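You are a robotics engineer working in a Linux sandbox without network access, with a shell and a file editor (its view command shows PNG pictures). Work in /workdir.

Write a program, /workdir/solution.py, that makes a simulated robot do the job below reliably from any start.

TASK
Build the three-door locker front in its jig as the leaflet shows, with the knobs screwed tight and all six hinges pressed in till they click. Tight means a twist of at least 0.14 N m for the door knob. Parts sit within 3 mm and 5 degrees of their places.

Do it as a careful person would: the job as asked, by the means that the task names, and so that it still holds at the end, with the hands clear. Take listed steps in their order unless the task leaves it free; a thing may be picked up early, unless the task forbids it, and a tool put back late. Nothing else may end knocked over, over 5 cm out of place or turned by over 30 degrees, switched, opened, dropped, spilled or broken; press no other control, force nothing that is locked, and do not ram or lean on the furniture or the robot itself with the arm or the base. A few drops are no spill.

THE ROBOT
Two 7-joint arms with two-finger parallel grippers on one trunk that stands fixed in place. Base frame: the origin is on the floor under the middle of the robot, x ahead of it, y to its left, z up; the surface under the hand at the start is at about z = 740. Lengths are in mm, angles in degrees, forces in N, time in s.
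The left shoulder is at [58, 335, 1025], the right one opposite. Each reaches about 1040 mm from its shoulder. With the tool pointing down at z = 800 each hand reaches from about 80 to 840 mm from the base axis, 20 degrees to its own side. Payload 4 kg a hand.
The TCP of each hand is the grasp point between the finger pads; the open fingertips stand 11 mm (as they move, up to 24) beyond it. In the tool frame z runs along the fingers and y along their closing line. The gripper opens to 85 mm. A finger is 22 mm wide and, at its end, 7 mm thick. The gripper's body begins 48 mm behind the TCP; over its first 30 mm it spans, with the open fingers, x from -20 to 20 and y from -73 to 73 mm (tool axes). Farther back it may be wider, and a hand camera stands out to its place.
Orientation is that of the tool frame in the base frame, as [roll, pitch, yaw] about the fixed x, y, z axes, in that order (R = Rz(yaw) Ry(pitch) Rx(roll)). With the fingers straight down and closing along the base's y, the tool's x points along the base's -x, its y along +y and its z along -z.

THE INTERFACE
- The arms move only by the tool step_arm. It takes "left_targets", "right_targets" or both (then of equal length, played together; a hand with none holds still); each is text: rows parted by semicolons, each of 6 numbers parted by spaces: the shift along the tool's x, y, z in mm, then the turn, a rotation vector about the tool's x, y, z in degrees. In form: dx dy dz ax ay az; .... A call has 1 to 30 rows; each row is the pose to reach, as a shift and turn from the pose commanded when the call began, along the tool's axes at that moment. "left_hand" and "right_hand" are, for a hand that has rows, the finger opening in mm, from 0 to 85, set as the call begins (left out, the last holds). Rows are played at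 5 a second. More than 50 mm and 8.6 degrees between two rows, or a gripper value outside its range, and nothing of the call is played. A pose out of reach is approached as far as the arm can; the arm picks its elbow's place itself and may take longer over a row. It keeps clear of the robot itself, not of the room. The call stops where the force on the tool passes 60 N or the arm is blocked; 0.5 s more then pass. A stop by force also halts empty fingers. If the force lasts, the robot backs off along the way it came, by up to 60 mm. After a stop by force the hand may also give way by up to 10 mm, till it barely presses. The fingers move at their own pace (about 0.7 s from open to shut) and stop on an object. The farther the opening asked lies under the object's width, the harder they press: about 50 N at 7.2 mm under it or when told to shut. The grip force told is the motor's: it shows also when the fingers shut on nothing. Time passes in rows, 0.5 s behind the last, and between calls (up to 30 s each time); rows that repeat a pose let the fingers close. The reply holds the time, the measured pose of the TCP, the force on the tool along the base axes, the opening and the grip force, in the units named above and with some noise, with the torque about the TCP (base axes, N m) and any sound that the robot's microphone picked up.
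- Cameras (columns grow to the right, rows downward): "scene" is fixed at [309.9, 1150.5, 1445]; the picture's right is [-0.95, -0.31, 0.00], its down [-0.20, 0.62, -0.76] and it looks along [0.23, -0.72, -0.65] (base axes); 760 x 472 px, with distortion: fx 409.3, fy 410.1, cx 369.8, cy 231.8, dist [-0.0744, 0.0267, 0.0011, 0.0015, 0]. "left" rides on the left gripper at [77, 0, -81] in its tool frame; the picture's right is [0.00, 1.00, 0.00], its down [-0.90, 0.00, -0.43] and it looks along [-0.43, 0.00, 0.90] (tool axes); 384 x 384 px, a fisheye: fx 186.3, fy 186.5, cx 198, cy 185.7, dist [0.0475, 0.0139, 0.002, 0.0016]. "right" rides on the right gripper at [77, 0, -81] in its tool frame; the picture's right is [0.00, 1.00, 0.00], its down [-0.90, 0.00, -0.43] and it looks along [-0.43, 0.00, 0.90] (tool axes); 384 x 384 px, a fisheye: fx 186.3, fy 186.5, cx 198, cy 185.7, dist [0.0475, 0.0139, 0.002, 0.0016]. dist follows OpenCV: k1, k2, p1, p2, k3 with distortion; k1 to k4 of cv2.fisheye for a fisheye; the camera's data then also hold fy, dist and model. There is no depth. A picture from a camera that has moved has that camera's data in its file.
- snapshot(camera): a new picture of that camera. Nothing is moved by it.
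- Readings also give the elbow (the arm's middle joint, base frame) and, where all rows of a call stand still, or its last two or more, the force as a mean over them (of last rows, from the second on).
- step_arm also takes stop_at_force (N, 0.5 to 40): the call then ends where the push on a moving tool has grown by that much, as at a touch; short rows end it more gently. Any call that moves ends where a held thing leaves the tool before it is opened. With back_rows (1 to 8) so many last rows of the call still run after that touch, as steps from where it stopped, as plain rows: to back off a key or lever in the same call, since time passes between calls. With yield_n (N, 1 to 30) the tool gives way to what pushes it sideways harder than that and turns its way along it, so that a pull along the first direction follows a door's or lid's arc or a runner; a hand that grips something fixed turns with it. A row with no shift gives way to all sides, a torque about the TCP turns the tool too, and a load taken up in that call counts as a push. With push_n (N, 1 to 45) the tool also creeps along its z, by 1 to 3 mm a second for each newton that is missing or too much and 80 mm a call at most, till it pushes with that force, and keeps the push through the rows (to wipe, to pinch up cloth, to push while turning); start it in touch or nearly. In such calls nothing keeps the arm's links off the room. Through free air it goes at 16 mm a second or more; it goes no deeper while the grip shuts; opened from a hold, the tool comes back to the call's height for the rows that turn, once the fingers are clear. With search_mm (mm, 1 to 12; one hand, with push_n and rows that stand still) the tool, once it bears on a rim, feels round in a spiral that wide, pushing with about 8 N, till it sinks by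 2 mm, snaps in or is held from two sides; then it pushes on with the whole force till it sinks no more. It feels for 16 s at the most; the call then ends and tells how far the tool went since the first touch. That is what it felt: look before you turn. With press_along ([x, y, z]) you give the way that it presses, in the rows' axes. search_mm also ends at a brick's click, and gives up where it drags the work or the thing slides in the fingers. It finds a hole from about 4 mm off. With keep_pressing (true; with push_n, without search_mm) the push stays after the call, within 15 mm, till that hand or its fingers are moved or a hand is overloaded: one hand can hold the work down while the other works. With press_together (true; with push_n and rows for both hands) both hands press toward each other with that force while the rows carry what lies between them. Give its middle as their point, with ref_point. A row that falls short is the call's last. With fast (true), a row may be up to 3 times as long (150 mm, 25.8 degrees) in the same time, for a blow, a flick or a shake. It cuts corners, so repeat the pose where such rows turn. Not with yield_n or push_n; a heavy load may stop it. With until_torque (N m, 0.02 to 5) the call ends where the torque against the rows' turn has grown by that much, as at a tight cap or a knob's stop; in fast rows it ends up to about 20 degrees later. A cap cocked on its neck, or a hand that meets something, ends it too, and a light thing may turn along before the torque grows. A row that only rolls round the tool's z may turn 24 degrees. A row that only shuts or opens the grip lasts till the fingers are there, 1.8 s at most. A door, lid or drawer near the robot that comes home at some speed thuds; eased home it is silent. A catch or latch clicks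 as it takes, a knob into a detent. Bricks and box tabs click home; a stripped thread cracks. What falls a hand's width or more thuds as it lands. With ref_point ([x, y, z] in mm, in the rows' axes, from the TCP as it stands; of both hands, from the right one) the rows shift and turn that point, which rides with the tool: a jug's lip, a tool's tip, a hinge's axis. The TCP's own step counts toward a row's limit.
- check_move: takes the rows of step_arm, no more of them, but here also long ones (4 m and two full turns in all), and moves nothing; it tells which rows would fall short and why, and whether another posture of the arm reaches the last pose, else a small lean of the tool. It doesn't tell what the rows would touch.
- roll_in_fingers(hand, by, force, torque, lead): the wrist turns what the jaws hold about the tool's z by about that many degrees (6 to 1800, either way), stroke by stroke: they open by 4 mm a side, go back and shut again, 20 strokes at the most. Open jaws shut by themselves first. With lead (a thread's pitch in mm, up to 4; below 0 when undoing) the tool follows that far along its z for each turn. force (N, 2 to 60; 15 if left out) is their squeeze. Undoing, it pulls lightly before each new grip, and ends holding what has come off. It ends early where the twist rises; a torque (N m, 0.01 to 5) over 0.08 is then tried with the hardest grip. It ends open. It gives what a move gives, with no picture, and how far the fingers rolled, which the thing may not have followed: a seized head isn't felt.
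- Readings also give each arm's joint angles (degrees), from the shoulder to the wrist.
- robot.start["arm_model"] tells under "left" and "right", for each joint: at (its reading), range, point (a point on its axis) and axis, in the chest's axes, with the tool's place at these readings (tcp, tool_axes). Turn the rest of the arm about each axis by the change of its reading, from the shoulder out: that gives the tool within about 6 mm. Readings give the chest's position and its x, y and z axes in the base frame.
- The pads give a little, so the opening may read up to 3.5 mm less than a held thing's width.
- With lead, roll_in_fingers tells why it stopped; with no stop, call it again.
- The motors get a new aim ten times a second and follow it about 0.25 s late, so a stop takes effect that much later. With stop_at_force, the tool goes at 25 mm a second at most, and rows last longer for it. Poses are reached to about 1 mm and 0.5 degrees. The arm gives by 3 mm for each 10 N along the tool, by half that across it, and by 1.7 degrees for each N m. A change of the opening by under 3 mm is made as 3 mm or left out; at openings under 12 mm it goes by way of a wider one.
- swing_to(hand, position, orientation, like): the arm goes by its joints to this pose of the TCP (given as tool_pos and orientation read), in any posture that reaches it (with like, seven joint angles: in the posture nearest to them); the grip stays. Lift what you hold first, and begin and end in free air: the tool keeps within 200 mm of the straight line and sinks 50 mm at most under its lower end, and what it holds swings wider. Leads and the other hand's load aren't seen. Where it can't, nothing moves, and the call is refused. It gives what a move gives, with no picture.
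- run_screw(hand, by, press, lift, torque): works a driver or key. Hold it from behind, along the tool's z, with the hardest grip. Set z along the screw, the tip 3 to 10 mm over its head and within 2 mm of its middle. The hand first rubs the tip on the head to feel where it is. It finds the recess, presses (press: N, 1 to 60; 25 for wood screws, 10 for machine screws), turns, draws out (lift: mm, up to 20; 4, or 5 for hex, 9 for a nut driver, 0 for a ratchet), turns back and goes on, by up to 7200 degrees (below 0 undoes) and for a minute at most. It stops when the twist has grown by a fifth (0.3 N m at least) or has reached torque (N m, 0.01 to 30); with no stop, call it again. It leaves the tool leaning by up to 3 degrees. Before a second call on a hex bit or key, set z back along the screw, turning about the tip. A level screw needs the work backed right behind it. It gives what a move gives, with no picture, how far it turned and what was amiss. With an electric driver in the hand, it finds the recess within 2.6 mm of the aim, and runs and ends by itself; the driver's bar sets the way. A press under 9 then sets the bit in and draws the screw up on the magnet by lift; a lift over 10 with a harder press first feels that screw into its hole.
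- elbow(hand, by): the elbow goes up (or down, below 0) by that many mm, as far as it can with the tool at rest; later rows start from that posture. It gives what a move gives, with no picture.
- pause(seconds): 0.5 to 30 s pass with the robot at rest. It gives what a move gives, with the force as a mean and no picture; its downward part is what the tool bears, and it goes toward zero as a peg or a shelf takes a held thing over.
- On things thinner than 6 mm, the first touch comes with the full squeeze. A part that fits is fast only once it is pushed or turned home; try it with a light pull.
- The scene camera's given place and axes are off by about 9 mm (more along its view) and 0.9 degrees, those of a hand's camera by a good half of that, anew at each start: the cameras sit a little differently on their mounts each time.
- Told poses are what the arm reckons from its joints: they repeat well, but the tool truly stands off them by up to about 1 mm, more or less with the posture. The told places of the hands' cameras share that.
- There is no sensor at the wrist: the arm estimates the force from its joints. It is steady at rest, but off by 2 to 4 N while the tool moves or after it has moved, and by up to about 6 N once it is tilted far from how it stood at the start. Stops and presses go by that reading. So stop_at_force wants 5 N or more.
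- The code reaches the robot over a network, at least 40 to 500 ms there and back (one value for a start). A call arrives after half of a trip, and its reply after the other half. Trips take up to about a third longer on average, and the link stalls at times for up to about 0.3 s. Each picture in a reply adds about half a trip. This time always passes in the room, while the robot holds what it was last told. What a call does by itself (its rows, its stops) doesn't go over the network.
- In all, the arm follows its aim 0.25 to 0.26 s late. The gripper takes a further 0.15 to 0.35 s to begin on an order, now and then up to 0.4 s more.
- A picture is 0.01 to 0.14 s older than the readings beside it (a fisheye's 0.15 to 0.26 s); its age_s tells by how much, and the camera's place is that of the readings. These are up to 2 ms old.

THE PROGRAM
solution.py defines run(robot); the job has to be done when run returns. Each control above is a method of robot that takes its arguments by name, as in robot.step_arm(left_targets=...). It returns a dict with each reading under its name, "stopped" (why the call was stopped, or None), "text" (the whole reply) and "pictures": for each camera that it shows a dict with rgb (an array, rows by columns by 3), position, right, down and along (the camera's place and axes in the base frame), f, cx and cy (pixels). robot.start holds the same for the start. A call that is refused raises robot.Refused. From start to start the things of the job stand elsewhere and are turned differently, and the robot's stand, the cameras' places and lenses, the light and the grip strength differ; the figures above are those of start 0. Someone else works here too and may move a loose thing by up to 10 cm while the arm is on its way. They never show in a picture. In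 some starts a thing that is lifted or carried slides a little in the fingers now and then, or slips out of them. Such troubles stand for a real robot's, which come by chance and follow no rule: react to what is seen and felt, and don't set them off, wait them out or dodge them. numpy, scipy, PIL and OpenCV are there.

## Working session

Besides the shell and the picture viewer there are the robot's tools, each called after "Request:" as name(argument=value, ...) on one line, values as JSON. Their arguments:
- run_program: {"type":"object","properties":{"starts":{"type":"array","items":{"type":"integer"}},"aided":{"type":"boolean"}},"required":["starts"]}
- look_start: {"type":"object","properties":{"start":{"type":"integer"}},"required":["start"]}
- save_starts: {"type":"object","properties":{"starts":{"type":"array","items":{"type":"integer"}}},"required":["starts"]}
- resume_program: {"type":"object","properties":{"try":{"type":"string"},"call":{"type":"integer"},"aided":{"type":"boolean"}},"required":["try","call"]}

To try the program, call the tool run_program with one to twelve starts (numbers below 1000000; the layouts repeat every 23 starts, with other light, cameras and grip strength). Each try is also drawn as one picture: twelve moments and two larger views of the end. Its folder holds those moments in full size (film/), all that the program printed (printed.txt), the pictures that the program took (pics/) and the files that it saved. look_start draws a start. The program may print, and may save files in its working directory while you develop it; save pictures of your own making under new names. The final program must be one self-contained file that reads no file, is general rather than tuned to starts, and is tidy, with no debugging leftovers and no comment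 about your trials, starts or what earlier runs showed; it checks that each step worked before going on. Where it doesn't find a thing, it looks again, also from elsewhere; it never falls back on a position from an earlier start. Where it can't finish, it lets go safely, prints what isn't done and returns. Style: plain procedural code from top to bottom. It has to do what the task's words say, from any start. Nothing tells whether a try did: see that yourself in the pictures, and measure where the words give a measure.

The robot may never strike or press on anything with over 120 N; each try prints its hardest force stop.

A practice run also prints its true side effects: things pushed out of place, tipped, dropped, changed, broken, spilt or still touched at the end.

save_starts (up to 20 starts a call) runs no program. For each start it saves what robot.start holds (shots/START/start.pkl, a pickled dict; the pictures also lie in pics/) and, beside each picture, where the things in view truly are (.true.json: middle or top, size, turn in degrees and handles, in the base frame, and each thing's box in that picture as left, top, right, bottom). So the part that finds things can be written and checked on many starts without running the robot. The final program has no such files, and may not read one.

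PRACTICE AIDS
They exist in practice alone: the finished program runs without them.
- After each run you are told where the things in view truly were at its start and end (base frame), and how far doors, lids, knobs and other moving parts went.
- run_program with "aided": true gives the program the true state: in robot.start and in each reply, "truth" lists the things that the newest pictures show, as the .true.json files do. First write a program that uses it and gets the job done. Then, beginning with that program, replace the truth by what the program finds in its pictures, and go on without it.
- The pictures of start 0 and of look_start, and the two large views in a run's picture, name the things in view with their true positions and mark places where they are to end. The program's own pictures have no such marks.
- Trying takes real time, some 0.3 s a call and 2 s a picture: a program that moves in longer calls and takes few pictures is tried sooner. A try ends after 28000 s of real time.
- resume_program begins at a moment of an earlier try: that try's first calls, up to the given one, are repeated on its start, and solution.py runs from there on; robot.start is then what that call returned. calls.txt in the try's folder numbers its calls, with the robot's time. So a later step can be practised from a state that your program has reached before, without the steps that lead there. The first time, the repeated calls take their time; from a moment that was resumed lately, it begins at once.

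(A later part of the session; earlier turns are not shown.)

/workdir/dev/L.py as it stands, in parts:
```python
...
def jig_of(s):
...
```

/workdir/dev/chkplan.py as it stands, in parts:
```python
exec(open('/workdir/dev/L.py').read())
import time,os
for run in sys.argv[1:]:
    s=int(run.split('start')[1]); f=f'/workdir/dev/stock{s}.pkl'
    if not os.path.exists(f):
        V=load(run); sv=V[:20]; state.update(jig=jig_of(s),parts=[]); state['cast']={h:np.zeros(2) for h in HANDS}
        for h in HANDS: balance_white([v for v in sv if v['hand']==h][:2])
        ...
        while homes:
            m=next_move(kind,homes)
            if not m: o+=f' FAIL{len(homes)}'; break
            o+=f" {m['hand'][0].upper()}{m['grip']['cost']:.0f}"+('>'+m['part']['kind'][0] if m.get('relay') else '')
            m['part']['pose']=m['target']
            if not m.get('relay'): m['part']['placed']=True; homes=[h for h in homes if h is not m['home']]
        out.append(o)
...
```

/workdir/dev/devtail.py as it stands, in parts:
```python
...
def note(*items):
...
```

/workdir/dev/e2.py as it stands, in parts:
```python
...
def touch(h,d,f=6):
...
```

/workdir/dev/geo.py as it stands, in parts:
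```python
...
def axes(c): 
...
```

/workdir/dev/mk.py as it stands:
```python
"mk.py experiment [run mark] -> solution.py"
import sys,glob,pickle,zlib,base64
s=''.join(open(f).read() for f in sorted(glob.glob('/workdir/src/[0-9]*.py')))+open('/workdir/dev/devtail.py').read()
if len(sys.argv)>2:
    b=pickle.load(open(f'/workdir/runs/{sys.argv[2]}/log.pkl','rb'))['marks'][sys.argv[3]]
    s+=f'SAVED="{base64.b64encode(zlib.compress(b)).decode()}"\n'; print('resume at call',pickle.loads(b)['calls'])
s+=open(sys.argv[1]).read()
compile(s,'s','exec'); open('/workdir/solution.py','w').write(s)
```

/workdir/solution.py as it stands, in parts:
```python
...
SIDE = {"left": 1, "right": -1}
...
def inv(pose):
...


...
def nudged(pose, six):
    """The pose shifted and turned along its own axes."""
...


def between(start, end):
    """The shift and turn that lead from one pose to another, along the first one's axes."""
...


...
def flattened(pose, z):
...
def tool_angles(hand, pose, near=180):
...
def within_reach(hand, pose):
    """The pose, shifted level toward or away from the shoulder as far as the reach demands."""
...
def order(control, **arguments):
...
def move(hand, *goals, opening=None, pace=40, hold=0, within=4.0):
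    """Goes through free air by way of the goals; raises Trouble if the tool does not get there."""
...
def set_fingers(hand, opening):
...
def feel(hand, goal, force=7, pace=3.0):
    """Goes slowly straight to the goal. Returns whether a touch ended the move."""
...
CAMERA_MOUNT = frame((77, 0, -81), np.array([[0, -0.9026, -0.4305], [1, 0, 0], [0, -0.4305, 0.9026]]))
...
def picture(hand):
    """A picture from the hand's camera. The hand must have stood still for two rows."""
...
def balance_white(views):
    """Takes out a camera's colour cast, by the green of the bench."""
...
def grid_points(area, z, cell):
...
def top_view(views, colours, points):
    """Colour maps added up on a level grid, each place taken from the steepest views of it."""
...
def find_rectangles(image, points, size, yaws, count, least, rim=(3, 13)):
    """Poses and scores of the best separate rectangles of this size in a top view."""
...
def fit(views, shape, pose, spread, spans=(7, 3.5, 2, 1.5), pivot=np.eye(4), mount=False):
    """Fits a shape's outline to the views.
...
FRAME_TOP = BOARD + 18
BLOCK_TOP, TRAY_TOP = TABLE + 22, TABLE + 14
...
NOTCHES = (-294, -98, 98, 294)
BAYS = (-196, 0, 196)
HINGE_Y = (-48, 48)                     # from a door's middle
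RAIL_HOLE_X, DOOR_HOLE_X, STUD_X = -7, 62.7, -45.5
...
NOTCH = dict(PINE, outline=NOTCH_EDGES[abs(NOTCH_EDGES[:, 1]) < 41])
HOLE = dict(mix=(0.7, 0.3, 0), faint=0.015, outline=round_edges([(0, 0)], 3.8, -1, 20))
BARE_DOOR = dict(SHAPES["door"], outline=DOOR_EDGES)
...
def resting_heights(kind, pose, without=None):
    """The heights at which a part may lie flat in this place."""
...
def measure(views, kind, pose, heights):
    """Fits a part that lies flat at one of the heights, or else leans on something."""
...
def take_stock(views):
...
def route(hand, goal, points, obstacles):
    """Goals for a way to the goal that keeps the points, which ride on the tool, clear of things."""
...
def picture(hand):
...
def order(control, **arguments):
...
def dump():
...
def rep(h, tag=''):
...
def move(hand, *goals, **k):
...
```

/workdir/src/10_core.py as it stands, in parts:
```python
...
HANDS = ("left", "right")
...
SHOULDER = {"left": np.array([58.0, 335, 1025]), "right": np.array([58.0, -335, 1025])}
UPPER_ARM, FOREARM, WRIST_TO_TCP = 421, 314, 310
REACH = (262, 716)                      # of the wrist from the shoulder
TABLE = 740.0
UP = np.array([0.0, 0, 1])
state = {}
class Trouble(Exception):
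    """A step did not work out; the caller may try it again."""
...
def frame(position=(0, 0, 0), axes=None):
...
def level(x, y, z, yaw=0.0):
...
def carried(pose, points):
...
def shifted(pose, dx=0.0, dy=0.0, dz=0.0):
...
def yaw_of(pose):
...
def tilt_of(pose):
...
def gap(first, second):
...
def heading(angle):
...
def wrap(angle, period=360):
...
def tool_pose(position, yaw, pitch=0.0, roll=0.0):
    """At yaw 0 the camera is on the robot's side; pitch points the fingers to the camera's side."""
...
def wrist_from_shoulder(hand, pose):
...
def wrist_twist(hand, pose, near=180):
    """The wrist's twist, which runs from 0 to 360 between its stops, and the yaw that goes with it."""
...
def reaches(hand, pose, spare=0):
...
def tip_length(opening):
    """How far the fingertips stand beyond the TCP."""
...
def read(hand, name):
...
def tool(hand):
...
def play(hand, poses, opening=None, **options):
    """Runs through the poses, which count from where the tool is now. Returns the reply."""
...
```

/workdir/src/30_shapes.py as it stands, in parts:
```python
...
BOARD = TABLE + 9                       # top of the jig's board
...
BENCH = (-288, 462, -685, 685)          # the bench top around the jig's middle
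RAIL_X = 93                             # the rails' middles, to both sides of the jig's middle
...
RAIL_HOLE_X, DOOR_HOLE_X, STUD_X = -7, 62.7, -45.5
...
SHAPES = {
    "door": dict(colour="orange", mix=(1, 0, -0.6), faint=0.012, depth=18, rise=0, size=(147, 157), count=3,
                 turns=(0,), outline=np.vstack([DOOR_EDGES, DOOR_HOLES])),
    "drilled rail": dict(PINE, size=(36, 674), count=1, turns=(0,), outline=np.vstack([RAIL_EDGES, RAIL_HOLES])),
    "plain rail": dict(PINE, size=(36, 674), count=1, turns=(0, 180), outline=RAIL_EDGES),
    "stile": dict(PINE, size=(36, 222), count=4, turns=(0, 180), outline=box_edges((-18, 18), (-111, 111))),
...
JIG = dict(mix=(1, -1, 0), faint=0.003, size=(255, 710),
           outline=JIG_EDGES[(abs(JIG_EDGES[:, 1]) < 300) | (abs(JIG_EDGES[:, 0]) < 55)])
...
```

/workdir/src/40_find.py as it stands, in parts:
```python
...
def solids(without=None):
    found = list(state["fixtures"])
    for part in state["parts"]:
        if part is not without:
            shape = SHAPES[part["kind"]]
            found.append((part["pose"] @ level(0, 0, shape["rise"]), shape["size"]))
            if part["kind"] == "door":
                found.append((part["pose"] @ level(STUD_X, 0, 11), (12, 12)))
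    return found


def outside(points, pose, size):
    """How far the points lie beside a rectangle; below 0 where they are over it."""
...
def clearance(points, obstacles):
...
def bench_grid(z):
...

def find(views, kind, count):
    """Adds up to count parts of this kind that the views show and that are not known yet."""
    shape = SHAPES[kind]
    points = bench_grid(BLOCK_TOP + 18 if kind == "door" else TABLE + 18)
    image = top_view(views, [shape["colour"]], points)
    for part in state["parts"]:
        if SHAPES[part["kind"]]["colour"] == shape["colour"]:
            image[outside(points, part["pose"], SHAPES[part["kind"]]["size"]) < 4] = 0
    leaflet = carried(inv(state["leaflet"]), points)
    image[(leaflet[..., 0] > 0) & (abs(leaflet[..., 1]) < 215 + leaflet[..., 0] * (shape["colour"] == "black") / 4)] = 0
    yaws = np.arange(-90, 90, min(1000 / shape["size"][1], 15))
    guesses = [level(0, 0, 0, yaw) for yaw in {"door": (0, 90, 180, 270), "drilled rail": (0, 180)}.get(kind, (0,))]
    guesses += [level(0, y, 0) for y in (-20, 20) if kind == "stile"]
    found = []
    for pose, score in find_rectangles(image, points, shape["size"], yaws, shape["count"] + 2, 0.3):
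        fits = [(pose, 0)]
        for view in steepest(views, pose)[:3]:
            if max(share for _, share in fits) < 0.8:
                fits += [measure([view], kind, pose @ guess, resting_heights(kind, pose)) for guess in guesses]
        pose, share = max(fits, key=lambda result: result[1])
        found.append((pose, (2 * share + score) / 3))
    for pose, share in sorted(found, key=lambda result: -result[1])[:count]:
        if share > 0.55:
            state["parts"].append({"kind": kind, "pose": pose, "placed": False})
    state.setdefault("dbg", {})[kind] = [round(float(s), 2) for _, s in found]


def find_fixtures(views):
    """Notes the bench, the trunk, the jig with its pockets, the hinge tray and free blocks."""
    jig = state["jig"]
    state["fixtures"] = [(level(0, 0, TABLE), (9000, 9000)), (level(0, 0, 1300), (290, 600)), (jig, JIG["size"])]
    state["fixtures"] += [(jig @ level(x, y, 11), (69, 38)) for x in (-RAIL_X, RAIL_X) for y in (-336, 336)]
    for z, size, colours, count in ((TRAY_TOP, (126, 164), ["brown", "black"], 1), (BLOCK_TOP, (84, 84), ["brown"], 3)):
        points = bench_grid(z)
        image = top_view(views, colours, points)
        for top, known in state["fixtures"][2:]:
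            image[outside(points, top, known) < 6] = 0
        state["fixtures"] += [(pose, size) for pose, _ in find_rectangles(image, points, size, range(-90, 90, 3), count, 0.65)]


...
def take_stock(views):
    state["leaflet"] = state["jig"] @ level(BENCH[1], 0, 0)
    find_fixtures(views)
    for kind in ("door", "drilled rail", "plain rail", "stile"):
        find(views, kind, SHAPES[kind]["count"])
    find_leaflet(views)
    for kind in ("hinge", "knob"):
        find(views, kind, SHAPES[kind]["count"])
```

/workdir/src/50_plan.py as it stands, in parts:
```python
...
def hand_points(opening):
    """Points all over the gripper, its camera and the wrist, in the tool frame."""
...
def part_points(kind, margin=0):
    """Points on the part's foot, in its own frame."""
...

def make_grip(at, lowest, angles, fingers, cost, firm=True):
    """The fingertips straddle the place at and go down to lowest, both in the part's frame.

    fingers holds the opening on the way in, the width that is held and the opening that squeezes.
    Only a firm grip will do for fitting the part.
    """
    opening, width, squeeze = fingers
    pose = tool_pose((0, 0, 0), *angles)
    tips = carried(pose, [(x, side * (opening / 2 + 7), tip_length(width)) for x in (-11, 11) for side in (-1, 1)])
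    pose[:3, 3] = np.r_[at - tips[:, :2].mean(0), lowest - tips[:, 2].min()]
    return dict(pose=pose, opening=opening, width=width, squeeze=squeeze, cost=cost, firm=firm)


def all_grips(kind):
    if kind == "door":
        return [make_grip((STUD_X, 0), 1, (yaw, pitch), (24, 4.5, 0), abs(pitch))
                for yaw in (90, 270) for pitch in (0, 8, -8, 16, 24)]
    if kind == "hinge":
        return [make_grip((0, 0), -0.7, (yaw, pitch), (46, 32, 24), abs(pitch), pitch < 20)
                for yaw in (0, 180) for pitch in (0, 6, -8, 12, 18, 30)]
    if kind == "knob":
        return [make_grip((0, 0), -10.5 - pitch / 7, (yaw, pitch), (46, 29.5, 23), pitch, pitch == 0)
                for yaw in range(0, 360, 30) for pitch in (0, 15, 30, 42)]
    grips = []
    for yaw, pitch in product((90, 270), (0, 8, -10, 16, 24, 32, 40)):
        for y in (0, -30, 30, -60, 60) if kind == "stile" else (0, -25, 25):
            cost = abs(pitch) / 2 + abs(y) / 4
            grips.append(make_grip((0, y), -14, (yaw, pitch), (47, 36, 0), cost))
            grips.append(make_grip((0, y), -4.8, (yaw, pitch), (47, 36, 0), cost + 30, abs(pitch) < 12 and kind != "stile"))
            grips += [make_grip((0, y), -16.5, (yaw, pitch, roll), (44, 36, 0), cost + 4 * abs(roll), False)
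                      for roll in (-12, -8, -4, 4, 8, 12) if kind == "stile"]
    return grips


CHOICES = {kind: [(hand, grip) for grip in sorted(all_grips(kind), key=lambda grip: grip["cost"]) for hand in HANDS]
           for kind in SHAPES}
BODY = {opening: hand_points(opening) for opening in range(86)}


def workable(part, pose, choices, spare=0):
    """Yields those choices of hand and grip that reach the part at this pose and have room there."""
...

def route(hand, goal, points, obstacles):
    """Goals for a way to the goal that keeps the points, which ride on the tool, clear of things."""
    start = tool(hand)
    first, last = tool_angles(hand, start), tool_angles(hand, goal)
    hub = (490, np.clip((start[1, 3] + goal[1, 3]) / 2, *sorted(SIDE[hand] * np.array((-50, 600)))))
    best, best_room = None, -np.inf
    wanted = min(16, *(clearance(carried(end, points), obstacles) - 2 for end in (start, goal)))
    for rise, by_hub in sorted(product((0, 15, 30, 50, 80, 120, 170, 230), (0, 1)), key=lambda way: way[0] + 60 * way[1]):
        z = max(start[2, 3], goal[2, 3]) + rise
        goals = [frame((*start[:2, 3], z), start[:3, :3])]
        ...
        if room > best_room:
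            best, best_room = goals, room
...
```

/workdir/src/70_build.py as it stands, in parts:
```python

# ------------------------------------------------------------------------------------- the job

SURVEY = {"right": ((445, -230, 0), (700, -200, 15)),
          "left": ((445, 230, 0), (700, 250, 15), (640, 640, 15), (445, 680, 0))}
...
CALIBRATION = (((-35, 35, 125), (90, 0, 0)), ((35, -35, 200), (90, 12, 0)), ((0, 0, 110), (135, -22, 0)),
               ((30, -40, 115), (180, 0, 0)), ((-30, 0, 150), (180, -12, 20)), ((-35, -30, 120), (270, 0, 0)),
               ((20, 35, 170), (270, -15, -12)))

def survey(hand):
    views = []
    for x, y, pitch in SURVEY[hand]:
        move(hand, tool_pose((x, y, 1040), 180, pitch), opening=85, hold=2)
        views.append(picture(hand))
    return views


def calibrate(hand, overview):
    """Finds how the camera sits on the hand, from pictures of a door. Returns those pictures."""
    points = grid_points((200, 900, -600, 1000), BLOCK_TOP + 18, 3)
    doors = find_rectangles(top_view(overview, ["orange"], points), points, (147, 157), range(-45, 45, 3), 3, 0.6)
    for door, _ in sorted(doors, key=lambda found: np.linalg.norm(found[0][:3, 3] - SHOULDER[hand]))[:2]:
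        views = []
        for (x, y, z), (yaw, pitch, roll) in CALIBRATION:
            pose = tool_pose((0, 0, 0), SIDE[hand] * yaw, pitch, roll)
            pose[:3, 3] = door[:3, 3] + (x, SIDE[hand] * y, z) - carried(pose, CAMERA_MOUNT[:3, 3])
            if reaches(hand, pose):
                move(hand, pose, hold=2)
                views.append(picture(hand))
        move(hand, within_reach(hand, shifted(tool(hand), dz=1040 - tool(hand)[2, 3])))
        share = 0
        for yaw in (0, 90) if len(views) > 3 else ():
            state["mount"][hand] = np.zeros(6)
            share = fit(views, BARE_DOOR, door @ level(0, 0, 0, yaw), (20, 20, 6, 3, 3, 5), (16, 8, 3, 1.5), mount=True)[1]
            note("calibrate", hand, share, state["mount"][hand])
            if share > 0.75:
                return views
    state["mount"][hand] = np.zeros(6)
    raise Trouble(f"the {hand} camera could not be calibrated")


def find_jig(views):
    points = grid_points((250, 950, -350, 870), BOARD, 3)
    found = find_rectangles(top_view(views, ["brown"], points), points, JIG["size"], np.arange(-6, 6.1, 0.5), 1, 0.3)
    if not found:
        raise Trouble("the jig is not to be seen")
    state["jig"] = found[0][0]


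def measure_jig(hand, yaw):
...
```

```bash
cd /workdir; python3 - <<'EOF'
p='/workdir/src/10_core.py'; s=open(p).read()
s=s.replace("REACH = (262, 716)","REACH = (262, 729)")
s+='''

def push(hand, force, rows, **options):
    """Presses straight down while the tool runs through the rows."""
    return play(hand, rows, push_n=force, press_along=[float(v) for v in -tool(hand)[2, :3]], **options)
'''
open(p,'w').write(s)
p='/workdir/src/40_find.py'; s=open(p).read()
s=s.replace('''    for pose, share in sorted(found, key=lambda result: -result[1])[:count]:
        if share > 0.55:
            state["parts"].append({"kind": kind, "pose": pose, "placed": False})
    state.setdefault("dbg", {})[kind] = [round(float(s), 2) for _, s in found]
''','''    for pose, share in sorted(found, key=lambda result: -result[1]):
        known = any(gap(pose, part["pose"]) < 18 for part in state["parts"] if part["kind"] == kind)
        note("found", kind, pose[:3, 3], yaw_of(pose), tilt_of(pose), share, known) if missing(kind) else None
        if share > least and missing(kind) and not known:
            state["parts"].append({"kind": kind, "pose": pose, "placed": False})
''')
s=s.replace('''def find(views, kind, count):
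    """Adds up to count parts of this kind that the views show and that are not known yet."""
''','''def missing(kind):
    return SHAPES[kind]["count"] - sum(part["kind"] == kind for part in state["parts"])


def find(views, kind, least=0.55):
    """Notes the missing parts of this kind that the views show."""
''')
s=s.replace('find(views, kind, SHAPES[kind]["count"])','find(views, kind)')
s=s.replace('''    state["fixtures"] = [(level(0, 0, TABLE), (9000, 9000)), (level(0, 0, 1300), (290, 600)), (jig, JIG["size"])]
    state["fixtures"] += [(jig @ level(x, y, 11), (69, 38)) for x in (-RAIL_X, RAIL_X) for y in (-336, 336)]
''','')
s=s.replace('''    """Notes the bench, the trunk, the jig with its pockets, the hinge tray and free blocks."""
    jig = state["jig"]
''','''    """Notes the hinge tray and the blocks that have no door on them."""
''')
s=s.replace('for top, known in state["fixtures"][2:]:','for top, known in solids()[2:]:')
s=s.replace('''    found = list(state["fixtures"])
''','''    """The bench, the trunk, the jig with its pockets, the other fixtures and the parts."""
    found = [(level(0, 0, TABLE), (9000, 9000)), (level(0, 0, 1300), (290, 600))]
    if "jig" in state:
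        found.append((state["jig"], JIG["size"]))
        found += [(state["jig"] @ level(x, y, 11), (69, 38)) for x in (-RAIL_X, RAIL_X) for y in (-336, 336)]
    found += state["fixtures"]
''')
open(p,'w').write(s)
p='/workdir/src/50_plan.py'; s=open(p).read()
a=s.index('def make_grip'); b=s.index('def route')
s=s[:a]+'''def make_grip(at, lowest, angles, fingers, cost, firm=True):
    """The fingertips straddle the place at and go down to lowest, both in the part's frame.

    fingers holds the opening on the way in, the width that is held and the opening that squeezes.
    Only a firm grip will do for fitting the part.
    """
    opening, width, squeeze = fingers
    pose = tool_pose((0, 0, 0), *angles)
    tips = carried(pose, [(x, side * (opening / 2 + 7), tip_length(width)) for x in (-11, 11) for side in (-1, 1)])
    pose[:3, 3] = np.r_[at - tips[:, :2].mean(0), lowest - tips[:, 2].min()]
    return dict(pose=pose, wrist=carried(pose, (0, 0, -WRIST_TO_TCP)), opening=opening, width=width,
                squeeze=squeeze, cost=cost, firm=firm)


def grips_of(kind):
    if kind == "door":
        return [make_grip((STUD_X, 0), 1, (yaw, pitch), (24, 4.5, 0), abs(pitch))
                for yaw in (90, 270) for pitch in (0, 8, -8, 16, 24)]
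    if kind == "hinge":
        return [make_grip((0, 0), -0.7, (yaw, pitch), (46, 32, 24), abs(pitch), pitch < 20)
                for yaw in (0, 180) for pitch in (0, 6, -8, 12, 18, 30)]
    if kind == "knob":
        return [make_grip((0, 0), -10.5 - pitch / 7, (yaw, pitch), (46, 29.5, 23), pitch, pitch == 0)
                for yaw in range(0, 360, 30) for pitch in (0, 15, 30, 42)]
    grips = []
    for yaw, pitch in product((90, 270), (0, 8, -10, 16, 24, 32, 40)):
        for y in (0, -30, 30, -60, 60) if kind == "stile" else (0, -25, 25):
            cost = abs(pitch) / 2 + abs(y) / 4
            grips.append(make_grip((0, y), -14, (yaw, pitch), (47, 36, 0), cost))
            grips.append(make_grip((0, y), -7.3, (yaw, pitch), (47, 36, 0), cost + 20, abs(pitch) < 12))
            for lowest, roll in ((-16.5, 4), (-16.5, 8), (-7.5, 3), (-7.5, 6)) if kind == "stile" else ():
                grips += [make_grip((0, y), lowest, (yaw, pitch, side * roll), (44, 36, 0), cost + 50 + 2 * lowest + 5 * roll,
                                    False) for side in (-1, 1)]
    return grips


def presses_of(kind):
    """Ways to set the shut fingertips on top of a part."""
    return [make_grip((0, 0), SHAPES[kind]["rise"], (yaw, pitch), (0, 0, 0), pitch + abs(wrap(yaw, 180)) / 30)
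            for yaw in range(0, 360, 30) for pitch in (0, 5, 10, 18, 26, 34, 42, 48)]


def by_cost(grips):
    return [(hand, grip) for grip in sorted(grips, key=lambda grip: grip["cost"]) for hand in HANDS]


GRIPS = {kind: by_cost(grips_of(kind)) for kind in SHAPES}
PRESSES = {kind: by_cost(presses_of(kind)) for kind in SHAPES}
BODY = [hand_points(opening) for opening in range(86)]


def workable(part, pose, choices, spare=2):
    """Yields those choices of hand and grip that reach the part at this pose and have room there."""
    obstacles = solids(without=part)
    wrists = carried(pose, np.reshape([grip["wrist"] for _, grip in choices], (-1, 3)))
    for (hand, grip), wrist in zip(choices, wrists):
        if ((wrist - SHOULDER[hand]) ** 2).sum() < REACH[1] ** 2:
            at = pose @ grip["pose"]
            if (reaches(hand, at, spare) and reaches(hand, shifted(at, dz=25), spare)
                    and clearance(carried(at, BODY[grip["opening"]]), obstacles) > (0.6 if spare else -0.4)):
                yield hand, grip


def alike(kind, pose):
    return [pose @ level(0, 0, 0, yaw) for yaw in SHAPES[kind]["turns"]]


def cheapest_move(how, part, choices, targets, spare=2):
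    """Of choices that work where the part lies, the best for one of the targets; None if none works."""
    moves = []
    for target in targets:
        for hand, grip in islice(workable(part, target, choices, spare), 6):
            ends = [pose @ grip["pose"] for pose in (part["pose"], target)]
            twists, yaws = zip(*(wrist_twist(hand, end) for end in ends))
            stretch = max(np.linalg.norm(wrist_from_shoulder(hand, end)) for end in ends)
            cost = grip["cost"] + abs(yaws[1] - yaws[0]) / 25 + stretch / 100 + max(abs(t - 180) for t in twists) / 60
            moves.append(dict(how=how, part=part, hand=hand, grip=grip, target=target, cost=cost + gap(*ends) / 100))
    return min(moves, key=lambda found: found["cost"], default=None)


def lies_free(kind, pose, margin, obstacles):
    """Whether a part at this pose lies on the bench, or wholly on the board, with this margin around it."""
    x, y = (carried(pose, part_points(kind) * 0.6) - state["jig"][:3, 3]).T[:2]
    area = carried(pose, part_points(kind, margin) + 4 * UP)
    return (BENCH[0] + 12 < x.min() and x.max() < BENCH[1] and BENCH[2] + 30 < y.min() and y.max() < BENCH[3] - 30
            and (area[0, 2] < BOARD or outside(area, state["jig"], JIG["size"]).max() < 0) and clearance(area, obstacles) > 0)


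def free_spots(part):
    """Yields poses in which the part would lie flat and free, the nearest first."""
    kind, obstacles = part["kind"], solids(without=part)
    places = bench_grid(TABLE)[::10, ::13].reshape(-1, 3)
    yaws = (0,) if kind == "knob" else range(0, 360, 30 if kind == "stile" else 90)
    for place in sorted(places, key=lambda place: np.linalg.norm(place - part["pose"][:3, 3])):
        floor = BOARD if outside(place, state["jig"], JIG["size"]) < 0 else TABLE
        for yaw in sorted(yaws, key=lambda yaw: abs(wrap(yaw - yaw_of(part["pose"])))):
            spot = level(*place[:2], floor + SHAPES[kind]["depth"], yaw)
            if lies_free(kind, spot, 12 if kind == "door" else 28, obstacles):
                yield spot


def relay_move(part, home=None):
    """A move to a free spot from which a firm grip takes the part home; None if there is none."""
    kind = part["kind"]
    choices = list(islice(workable(part, part["pose"], GRIPS[kind]), 30))
    firm = [(hand, grip) for hand, grip in GRIPS[kind] if grip["firm"] and grip["cost"] < 10]
    if home is not None:
        firm = [choice for pose in alike(kind, home) for choice in islice(workable(part, pose, firm), 8)]
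    for spot in free_spots(part) if choices and firm else ():
        if next(workable(part, spot, firm, 20), None):
            found = cheapest_move("relay", part, choices, alike(kind, spot) if kind == "knob" else [spot], 6)
            if found:
                return found
    return None


def drag_move(part):
    """A slide over the bench that brings a part within reach of a grip; None if there is none."""
    kind, obstacles, moves = part["kind"], solids(without=part), []
    presses = list(workable(part, part["pose"], PRESSES[kind]))
    for angle in range(90, 271, 15) if presses else ():
        for length in range(8, 200, 8):
            target = shifted(part["pose"], *heading(angle) * length)
            if not lies_free(kind, target, 4, obstacles):
                break
            choice = next(workable(part, target, GRIPS[kind], 5), None)
            found = choice and cheapest_move("drag", part, presses, [target])
            if found:
                moves.append(dict(found, cost=choice[1]["cost"] + length / 4))
    return min(moves, key=lambda found: found["cost"], default=None)


def lying_on(part):
    """A loose part that lies over this one, or None."""
    foot = carried(part["pose"], part_points(part["kind"]))
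    for other in state["parts"]:
        higher = other["pose"][2, 3] > part["pose"][2, 3] + 5
        if higher and not other["placed"] and outside(foot, other["pose"], SHAPES[other["kind"]]["size"]).min() < 2:
            return other
    return None


def next_move(kind, homes):
    """The next move toward filling the homes with the loose parts of this kind."""
    parts = [part for part in state["parts"] if part["kind"] == kind and not part["placed"]]
    firm = [(hand, grip) for hand, grip in GRIPS[kind] if grip["firm"]]
    choices = [list(workable(part, part["pose"], firm)) for part in parts]
    moves = [[cheapest_move("fit", part, own, alike(kind, home)) for home in homes] for part, own in zip(parts, choices)]
    costs = np.reshape([[(found["cost"] if found else 60 + gap(part["pose"], home) / 100) + 100 * bool(lying_on(part))
                         for found, home in zip(row, homes)] for row, part in zip(moves, parts)], (-1, len(homes)))
    for p, h in sorted(zip(*linear_sum_assignment(costs)), key=lambda pair: costs[pair]):
        cover = lying_on(parts[p])
        found = relay_move(cover) if cover else moves[p][h] or relay_move(parts[p], homes[h]) or drag_move(parts[p])
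        if found:
            return dict(found, home=homes[h])
    raise Trouble(f"no {kind} is within reach of a grip" if parts else f"no loose {kind} is to be seen")


'''+s[b:]
open(p,'w').write(s)
p='/workdir/dev/chkplan.py'; s=open(p).read()
s=s.replace("state.update(jig=jig_of(s),parts=[])","state.update(jig=jig_of(s),parts=[],fixtures=[])")
s=s.replace("""            m=next_move(kind,homes)
            if not m: o+=f' FAIL{len(homes)}'; break""","""            try: m=next_move(kind,homes)
            except Trouble: o+=f' FAIL{len(homes)}'; break""")
s=s.replace("""('>'+m['part']['kind'][0] if m.get('relay') else '')""","""({'relay':'>'+m['part']['kind'][0],'drag':f"~{gap(m['part']['pose'],m['target']):.0f}",'fit':''}[m['how']])""")
s=s.replace("if not m.get('relay'):","if m['how']=='fit':").replace("import time,os","import time,os\nnote=lambda *a:None")
open(p,'w').write(s)
EOF
rm dev/stock*.pkl; python3 dev/chkplan.py 010_start{0,1,2,3,4,5} & python3 dev/chkplan.py 010_start{6,7,8,9,10,11}; wait
```

```text
0 plain: L0 | drill: L20 | stile: L0 L8 R16 L16 | door: R0 L0 L0 | knob: R0 R15>k L0 R15>k L0 | hinge: R0 L0 L0 L0 L0 L0 2
1 plain: R4 | drill: L0 | stile: L0 R4 L8 L20 | door: R0 L0 L0 | knob: R0 R0>k L0 R0>k L0 | hinge: L0 L0 R0 L0 L0 L0 2
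2 plain: L0 | drill: L0 | stile: L0 L20 L84>s R0 L43~96 L20>s L5 | door: R0 L0 L0 | knob: R0 R0>k L0 R15>k L0 | hinge: L0 L0 L0 L0 L0 L0 6
3 plain: R0 | drill: L0 | stile: L0 L12 L20 R20 | door: R0 L0 L0 | knob: R0 R0>k L0 R0>k L0 | hinge: R0 L0 L0 L0 L0 L0 3
4 plain: L0 | drill: L0 | stile: L0 R16 L16 R20 | door: L0 R0 L0 | knob: R0 R0 R0>k L0 | hinge: R0 R0 L0 L0 L6 R12 2
5 plain: R0 | drill: L0 | stile: R0 L0 L0 L8 | door: R0 L0 L0 | knob: R0 R0 R0>k L0 | hinge: R0 R0 L0 L0 L0 L0 3
6 plain: L0 | drill: L0 | stile: L0 L4 R20 L8>d L16 | door: L0 L0 L0 | knob: R0 L15>k L0 R15>k L0 | hinge: L0 L0 L0 L0 L0 L0 2
7 plain: L0 | drill: L0 | stile: L20 L25 L18~56 L57>s L4 R53>s R4 | door: R0 L0 L0 | knob: R0 R0>k L0 R0>k L0 | hinge: R0 L0 L0 L0 L0 L0 5
8 plain: R4 | drill: L20 | stile: L0 L15 L16 L26~120 L8 | door: R0 L0 L0 | knob: R0 R0>k L0 R0>k L0 | hinge: L0 L0 R0 L0 L0 L0 3
9 plain: R0 | drill: L0 | stile: L0 L0 L4 R4 | door: R0 L0 L0 | knob: R0 R0 R0>k L0 | hinge: R0 L0 L0 L0 L0 L0 3
10 plain: L0 | drill: L20 | stile: L16 L20 L20>s L0 R26~120 L24>s L0 | door: R0 L0 L0 | knob: L0 R0 L15>k L0 | hinge: L0 L0 L0 L0 L0 L6 5
11 plain: L0 | drill: L0 | stile: L0 R20 L37>s R0 L0>d L57>s L4 | door: L0 L0 R0 | knob: R0 R0>k L0 R15>k L0 | hinge: R0 L0 L0 L0 L0 L0 5
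```

```bash
cd /workdir; cat > src/60_handle.py <<'EOF'


# ------------------------------------------------------------------------------------ handling

PARKING = {"left": tool_pose((380, 730, 1020), 180), "right": tool_pose((350, -540, 1020), 180)}

# How far a held part may be off along and about the tool's axes.
SLACK = {"door": (4, 0.5, 2, 3, 3, 6), "hinge": (4, 0.5, 1.5, 1, 6, 1)}
BAR_SLACK = (6, 0.5, 2, 1.5, 3, 0.5)


def travel(hand, goal, opening=None, hold=0):
    """Brings the hand and its load to the goal, after the other hand has made room."""
    other = HANDS[hand == "left"]
    if goal is not PARKING[hand] and gap(tool(other), PARKING[other]) > 10:
        travel(other, PARKING[other])
    load = state["load"] if state["load"] and state["load"]["hand"] == hand else None
    points = BODY[int(np.clip(max(read(hand, "width"), opening or 0), 0, 85))]
    if load:
        points = np.vstack([points, carried(load["in_hand"], part_points(load["part"]["kind"]))])
    goals = route(hand, within_reach(hand, goal), points, solids(without=load and load["part"]))
    move(hand, *goals, opening=opening, pace=25 if load else 40, hold=hold)


def rise(hand, by=35):
    move(hand, within_reach(hand, shifted(tool(hand), dz=by)), pace=15)


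def look(hand, point, height, yaw):
    """A picture from this height over the point, or from as near to there as the hand gets."""
    for pitch in (0, 8, 16, 24):
        pose = tool_pose((0, 0, 0), yaw, pitch)
        pose[:3, 3] = point + height * UP - carried(pose, CAMERA_MOUNT[:3, 3]) - np.r_[heading(yaw) * height / 8, 0]
        if reaches(hand, pose):
            break
    travel(hand, pose, 70, hold=2)
    return picture(hand)


def inspect(hand, part, grip):
    """Measures the part and its neighbours from above. Returns whether the grip still fits."""
    kind, before = part["kind"], part["pose"]
    travel(hand, nudged(before @ grip["pose"], (0, 0, -70, 0, 0, 0)), 60, hold=2)
    view = picture(hand)
    pose, share = measure([view], kind, before, resting_heights(kind, before, part))
    note("inspect", kind, between(before, pose), share)
    view["dbg"] = (kind, pose)
    if share < 0.55:
        raise Trouble(f"a {kind} is not where it was")
    part["pose"] = pose
    for other in state["parts"]:
        if other is not part and not other["placed"] and outside(pose[:3, 3], other["pose"], SHAPES[other["kind"]]["size"]) < 70:
            near, share = fit([view], SHAPES[other["kind"]], other["pose"], (3, 3, 0, 0, 0, 1))
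            other["pose"] = near if share > 0.8 else other["pose"]
    return gap(before, pose) < 10 and any(workable(part, pose, [(hand, grip)], 0))


def squared(kind, in_hand, grip):
    """The part's pose in the tool frame once the pads have centred it and turned it square to them."""
    if kind not in ("door", "knob"):
        across = in_hand[:3, int(kind == "hinge")]
        square = Rotation.align_vectors([(0, np.sign(across[1]), 0)], [across])[0].as_matrix()
        pivot = frame((0, 0, tip_length(grip["width"]) - 6))
        in_hand = pivot @ frame(axes=square) @ inv(pivot) @ in_hand
    return shifted(in_hand, dy=-carried(in_hand, (STUD_X * (kind == "door"), 0, -3))[1])


def take(hand, part, grip):
    """Grips the part, lifts it a little and sees how it sits in the fingers."""
    kind, at = part["kind"], part["pose"] @ grip["pose"]
    top = 11 if kind == "door" else SHAPES[kind]["rise"]
    over = at @ level(0, 0, grip["pose"][2, 3] - top - 32)
    move(hand, within_reach(hand, over), opening=grip["opening"], pace=15, hold=1)
    if feel(hand, at) and np.linalg.norm(between(tool(hand), at)[:3]) > 2:
        raise Trouble(f"the fingers met something at a {kind}")
    width = set_fingers(hand, grip["squeeze"])
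    note("take", kind, between(at, tool(hand)), width)
    if not -2 < width - grip["width"] < 3:
        raise Trouble(f"the fingers missed a {kind}")
    in_hand = squared(kind, inv(tool(hand)) @ part["pose"], grip)
    if feel(hand, within_reach(hand, shifted(tool(hand), dz=30)), 14, 6):
        raise Trouble(f"a {kind} did not come up with the fingers")
    state["load"] = dict(hand=hand, part=part, grip=grip, in_hand=in_hand)
    if kind == "door" and part["pose"][2, 3] > BLOCK_TOP + 14 and outside(part["pose"][:3, 3], state["jig"], JIG["size"]) > 0:
        state["fixtures"].append((part["pose"] @ level(0, 0, -18), (100, 100)))
    check_load()


def held_pose():
    return tool(state["load"]["hand"]) @ state["load"]["in_hand"]


def tool_for(pose, above=0.0):
    """Where the tool must be for its load to be this far above the pose."""
    return shifted(pose, dz=above) @ inv(state["load"]["in_hand"])


def still_held():
    return state["load"] and abs(read(state["load"]["hand"], "width") - state["load"]["grip"]["width"]) < 2.5


def check_load():
    """Measures anew how the load sits in the fingers, which hide a knob too much for that."""
    load = state["load"]
    hand, kind = load["hand"], load["part"]["kind"]
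    play(hand, [tool(hand)] * 2)
    if not still_held():
        raise Trouble(f"a {kind} slipped out of the fingers")
    if kind != "knob":
        views, pivot = [picture(hand)], inv(load["in_hand"]) @ level(0, 0, 18)
        slack = np.array(SLACK.get(kind, BAR_SLACK))
        fits = [fit(views, SHAPES[kind], held_pose(), slack, (4, 2, 1.5), pivot)]
        if fits[0][1] < 0.75:
            fits += [fit(views, SHAPES[kind], held_pose(), 2 * slack, (span, 6, 4, 2, 1.5), pivot) for span in (8, 16)]
        pose, share = max(fits, key=lambda result: result[1])
        note("load", kind, between(held_pose(), pose), share)
        views[0]["dbg"] = (kind, pose)
        if share < 0.45:
            raise Trouble(f"a {kind} does not sit in the fingers as it should")
        load["in_hand"] = inv(tool(hand)) @ pose


def release():
    """Opens the fingers and draws the hand back."""
    load = state["load"]
    load["part"]["pose"] = held_pose()
    set_fingers(load["hand"], load["grip"]["opening"])
    state["load"] = None
    rise(load["hand"])


def lay_down(target):
    """Sets the load down where it can lie free."""
    hand, part = state["load"]["hand"], state["load"]["part"]
    travel(hand, tool_for(target, 25))
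    feel(hand, tool_for(target, -6), 5, 2)
    note("laid", between(target, held_pose()))
    release()
    part["pose"] = flattened(part["pose"], target[2, 3])


def touch_top(hand, part, press):
    """Sets the shut fingertips on top of the part."""
    at = part["pose"] @ press["pose"]
    travel(hand, shifted(at, dz=15), 0, hold=3)
    feel(hand, shifted(at, dz=-8), 6, 2)
    return tool(hand)[2, 3] - at[2, 3]


def drag(hand, part, press, target):
    """Slides a part that lies too far off for a grip nearer, under the fingertips."""
    if abs(touch_top(hand, part, press)) > 5:
        raise Trouble(f"the fingertips missed a {part['kind']}")
    way = target[:2, 3] - part["pose"][:2, 3]
    count = int(min(np.linalg.norm(way) / 5 + 1, 26))
    start = tool(hand)
    push(hand, 8, [start] * 3 + [shifted(start, *way * k / count) for k in range(1, count + 1)])
    note("dragged", way, tool(hand)[:3, 3] - start[:3, 3], read(hand, "wrist_force"))
    part["pose"] = shifted(part["pose"], *(tool(hand) - start)[:2, 3])
    rise(hand)


def let_go():
    """After a setback: sets a load down safely, and gets the hands off whatever they touch."""
    load = state["load"]
    if still_held():
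        part, choice = load["part"], [(load["hand"], load["grip"])]
        spots = (spot for spot in free_spots(part) if any(workable(part, spot, choice)))
        try:
            lay_down(part["pose"] if gap(held_pose(), part["pose"]) < 25 else next(spots, part["pose"]))
        except Trouble:
            if still_held():
                feel(load["hand"], shifted(tool(load["hand"]), dz=TABLE - held_pose()[2, 3]), 6, 4)
    if state["load"]:
        load["part"]["pose"], state["load"] = held_pose(), None
    for hand in HANDS:
        if gap(tool(hand), PARKING[hand]) > 10:
            set_fingers(hand, max(read(hand, "width") + 10, 24))
            rise(hand, 50)
EOF
python3 - <<'EOF'
p='/workdir/src/70_build.py'; s=open(p).read()
a=s.index('def survey'); head=s[:a].replace("# ------------------------------------------------------------------------------------- the job","# ------------------------------------------------------------------------------ looking around")
open('/workdir/src/70_survey.py','w').write(head+'''def survey(hand):
    views = []
    for x, y, pitch in SURVEY[hand]:
        travel(hand, tool_pose((x, y, 1040), 180, pitch), 85, hold=2)
        views.append(picture(hand))
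    return views


def calibrate(hand, overview):
    """Finds how the camera sits on the hand, from pictures of a door. Returns those pictures."""
    points = grid_points((200, 900, -600, 1000), BLOCK_TOP + 18, 3)
    doors = find_rectangles(top_view(overview, ["orange"], points), points, (147, 157), range(-45, 45, 3), 3, 0.6)
    if not doors:
        raise Trouble("no door is to be seen")
    door = min((pose for pose, _ in doors), key=lambda pose: np.linalg.norm(pose[:3, 3] - SHOULDER[hand]))
    views = []
    for (x, y, z), (yaw, pitch, roll) in CALIBRATION:
        pose = tool_pose((0, 0, 0), SIDE[hand] * yaw, pitch, roll)
        pose[:3, 3] = door[:3, 3] + (x, SIDE[hand] * y, z) - carried(pose, CAMERA_MOUNT[:3, 3])
        if reaches(hand, pose):
            move(hand, pose, hold=2)
            views.append(picture(hand))
    rise(hand, 100)
    for yaw in (0, 90) if len(views) > 3 else ():
        share = fit(views, BARE_DOOR, door @ level(0, 0, 0, yaw), (20, 20, 6, 3, 3, 5), (16, 8, 3, 1.5), mount=True)[1]
        note("calibrate", hand, share, state["mount"][hand])
        if share > 0.85:
            return views
        state["mount"][hand] = np.zeros(6)
    raise Trouble(f"the {hand} camera could not be calibrated")


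def find_jig(views):
    points = grid_points((250, 950, -350, 870), BOARD, 3)
    found = find_rectangles(top_view(views, ["brown"], points), points, JIG["size"], np.arange(-6, 6.1, 0.5), 1, 0.3)
    if not found:
        raise Trouble("the jig is not to be seen")
    state["jig"] = found[0][0]


def get_to_know_the_bench():
    state.update(parts=[], fixtures=[], mount={hand: np.zeros(6) for hand in HANDS},
                 cast={hand: np.zeros(2) for hand in HANDS})
    views = []
    for hand in ("right", "left"):
        overview = survey(hand)
        balance_white(overview[:2])
        views += overview + calibrate(hand, overview)
    find_jig(views)
    take_stock(views)


def look_down_on(point, height):
    """A picture of this place by the hand that is nearer to it."""
    hand = min(HANDS, key=lambda name: np.linalg.norm(point - SHOULDER[name]))
    x, y, _ = point - SHOULDER[hand]
    return look(hand, point, height, 180 + np.degrees(np.arctan2(y, x)))


def search_for(kind, last_seen=None):
    """Looks for missing parts: where one was last, from high up, and then closely all over the bench."""
    if last_seen is not None:
        find([look_down_on(np.r_[last_seen[:2, 3], TABLE], 270)], kind, 0.7)
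    if missing(kind):
        views = survey("right") + survey("left")
        find(views, kind, 0.7)
    if missing(kind):
        places = [(x, y * np.sign(x), 0) for x in (-170, 20, 200) for y in (-520, -260, 0, 260, 520)]
        views += [look_down_on(place, 250) for place in carried(state["jig"], places)]
        find(views, kind)
''')
import os; os.remove(p)
EOF
cat > src/80_build.py <<'EOF'


# ------------------------------------------------------------------------------------- the job

# In the leaflet's order: the homes on the jig, and the height over them at which a part enters.
HOMES = {
    "plain rail": ([(-RAIL_X, 0, 18)], 11),
    "drilled rail": ([(RAIL_X, 0, 18)], 11),
    "stile": ([(0, y, 18, 90) for y in NOTCHES], 18),
    "door": ([(0, y, 18) for y in BAYS], 18),
    "knob": ([(STUD_X, y, 38) for y in BAYS], 11),
    "hinge": ([(74.5, bay + y, 20) for bay in BAYS for y in HINGE_Y], 10),
}
KNOB_TORQUE = 0.28


def homes_of(kind):
    return [state["jig"] @ level(*place) for place in HOMES[kind][0]]


def landmarks(view, shape, home, places):
    """Where the marks that should lie at these places around a home truly are."""
    found = []
    for place in places:
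        mark = level(*(home[:2, 3] + state["jig"][:2, :2] @ place), FRAME_TOP, yaw_of(state["jig"]))
        mark, share = fit([view], shape, mark, (3, 3, 0, 0, 0, 0), (4, 2.5, 1.5, 1.5))
        note("mark", mark[:2, 3] - home[:2, 3], share)
        if share < 0.45:
            raise Trouble("the place for a part is not to be seen")
        found.append(mark[:2, 3])
    return np.array(found)


def true_seat(kind, hand, grip, target):
    """The target, corrected by a close look at what the part has to fit into."""
    yaw, centre, jig = tool_angles(hand, target @ grip["pose"])[0], target[:3, 3], state["jig"]
    if kind == "stile":
        near, far = landmarks(look(hand, centre, 170, yaw), NOTCH, target, ((-RAIL_X, 0), (RAIL_X, 0)))
    elif kind == "hinge":
        near, far = landmarks(look(hand, centre, 125, yaw), HOLE, target, ((-11.5, 0), (11.5, 0)))
    elif kind == "door":
        holes = [(RAIL_X + RAIL_HOLE_X, y) for y in HINGE_Y]
        far = landmarks(look(hand, centre + 60 * jig[:3, 0], 140, yaw), HOLE, target, holes).mean(0)
        near = far - 2 * holes[0][0] * jig[:2, 0]
    elif kind == "knob":
        door = level(*centre, yaw_of(jig)) @ level(-STUD_X, 0, -20)
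        door, share = fit([look(hand, centre, 140, yaw)], SHAPES["door"], door, (3, 3, 0, 0, 0, 1))
        note("stud", carried(door, (STUD_X, 0, 20)) - centre, share)
        if share < 0.45:
            raise Trouble("the door for a knob is not to be seen")
        return frame(carried(door, (STUD_X, 0, 20)), target[:3, :3])
    else:
        views = [look(hand, carried(jig, (0, y, 0)), 175, yaw) for y in (290, -290)]
        seen, share = fit(views, JIG, jig, (4, 4, 0, 0, 0, 0.5), (8, 4, 2, 1.5))
        note("jig", seen[:3, 3], yaw_of(seen), between(jig, seen), share)
        if share < 0.35:
            raise Trouble("the jig's edges are not to be seen")
        state["jig"] = seen
        return seen @ inv(jig) @ target
    askew = np.degrees(np.arctan2(*(far - near)[::-1])) - yaw_of(jig)
    return level(*(near + far) / 2, centre[2], yaw_of(target) + askew)


def lower_into(target):
    """Lowers the load into its seat, and feels around for the seat if it bears on a rim."""
    hand, kind = state["load"]["hand"], state["load"]["part"]["kind"]
    rim, enough = HOMES[kind][1], {"knob": 7.5, "hinge": 4.5}.get(kind, 2.2)
    for twist in (0, 0.5, -0.5):
        travel(hand, tool_for(target, rim + 16))
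        check_load()
        aim = target @ level(0, 0, 0, twist)
        move(hand, tool_for(aim, rim + 4), pace=15, hold=1, within=1)
        feel(hand, tool_for(aim, -2), 6, 2)
        note("down", between(target, held_pose()))
        if still_held() and held_pose()[2, 3] - target[2, 3] > enough:
            push(hand, 14, [tool(hand)] * 3, search_mm=5 if kind == "knob" else 3)
            note("search", between(target, held_pose()))
        if not still_held():
            raise Trouble(f"a {kind} slipped out of the fingers")
        if held_pose()[2, 3] - target[2, 3] < enough:
            return
        rise(hand, 15)
    raise Trouble(f"a {kind} does not go into its place")


def screw_tight(hand):
    """Turns the knob in the fingers until the twist has risen to the torque."""
    for _ in range(6):
        reply = order("roll_in_fingers", hand=hand, by=1800, torque=KNOB_TORQUE, lead=1)
        rep(hand, "roll")
        if "rose to the torque" in reply["text"]:
            return
    raise Trouble("a knob does not get tight")


def press_home(hand, part):
    """Presses on a hinge's knuckle until it clicks."""
    presses = workable(part, part["pose"], PRESSES["hinge"])
    hand, press = min(islice(presses, 12), key=lambda choice: choice[1]["cost"] + 4 * (choice[0] != hand), default=(hand, None))
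    if press is None:
        raise Trouble("a hinge is out of reach")
    for more in (0, 3, 3):
        height = touch_top(hand, part, press)
        push(hand, 45, [tool(hand)] * 10)
        if "snap" not in state["heard"] and more:
            play(hand, [shifted(tool(hand), dz=-more)] * 3)
        note("pressed", height, tool(hand)[2, 3] - (part["pose"] @ press["pose"])[2, 3], read(hand, "wrist_force"), state["heard"])
        rise(hand, 40)
        if "snap" in state["heard"]:
            return
    raise Trouble("a hinge does not click")


def check_seat(hand, part, target):
    """Looks whether the part lies flush in its place."""
    kind = part["kind"]
    view = look(hand, target[:3, 3], 125 if kind in ("hinge", "knob") else 170, tool_angles(hand, tool(hand))[0])
    pose, share = fit([view], SHAPES[kind], target, (3, 3, 5, 0, 0, 0) if kind == "knob" else (3, 3, 5, 3, 3, 1))
    note("verify", kind, between(target, pose), share)
    view["dbg"] = (kind, pose)
    if share < 0.45 or gap(pose, target) > 4.5 or pose[2, 3] - target[2, 3] > (4 if kind in ("hinge", "knob") else 2.6):
        raise Trouble(f"a {kind} does not lie flush in its place")


def carry_out(how, part, hand, grip, target, **_):
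    """Makes one planned move, unless a close look calls for a new plan."""
    kind = part["kind"]
    if how == "fit":
        target = true_seat(kind, hand, grip, target)
    if not inspect(hand, part, grip):
        return
    if how == "drag":
        return drag(hand, part, grip, target)
    take(hand, part, grip)
    if how == "relay":
        return lay_down(target)
    state["heard"] = ""
    lower_into(target)
    if kind == "knob":
        screw_tight(hand)
    release()
    part["pose"] = target
    if kind == "hinge":
        press_home(hand, part)
    check_seat(hand, part, target)
    part["placed"] = True


def install(kind):
    """Fits all parts of one kind. After a setback it lets go, finds the part anew and goes on."""
    homes, lost = homes_of(kind), None
    for _ in range(5 * len(homes) + 6):
        step = None
        try:
            if lost:
                let_go()
                state["parts"] = [part for part in state["parts"] if part is not lost]
                search_for(lost["kind"], lost.get("pose"))
            elif missing(kind):
                search_for(kind)
            lost = None
            step = next_move(kind, homes)
            note("step", kind, step["how"], step["hand"], step["grip"]["cost"], step["part"]["pose"][:2, 3], step["target"][:2, 3])
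            carry_out(**step)
            homes = [home for home in homes if not (home is step["home"] and step["part"]["placed"])]
            mark(f"{kind}{len(homes)}")
        except Trouble as trouble:
            print(f"Setback: {trouble}.")
            note("SETBACK", trouble)
            lost = step["part"] if step else {"kind": kind}
        if not homes:
            return
    raise Trouble(f"{len(homes)} of the {SHAPES[kind]['count']} {kind}s could not be fitted")


def run(robot):
    state.update(robot=robot, reading=robot.start, load=None, heard="")
    to_do = list(HOMES)
    try:
        for last_chance in (False, False, True):
            try:
                get_to_know_the_bench()
                break
            except Trouble:
                if last_chance:
                    raise
        mark("known")
        while to_do:
            install(to_do[0])
            to_do.pop(0)
        print("The locker front is built.")
    except Trouble as trouble:
        print(f"Stopped: {trouble}. Not done: {', '.join(kind + 's' for kind in to_do)}.")
    try:
        let_go()
        for hand in HANDS:
            travel(hand, PARKING[hand])
    except Trouble as trouble:
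        print(f"The hands are not parked: {trouble}.")
EOF
cat > dev/full.py <<'EOF'
QUIET = True
_run = run
def run(robot):
    try: _run(robot)
    finally: dump()
EOF
python3 dev/mk.py dev/full.py; python3 -m pyflakes solution.py 2>&1 | head
```

```text
python3.13: No module named pyflakes
```

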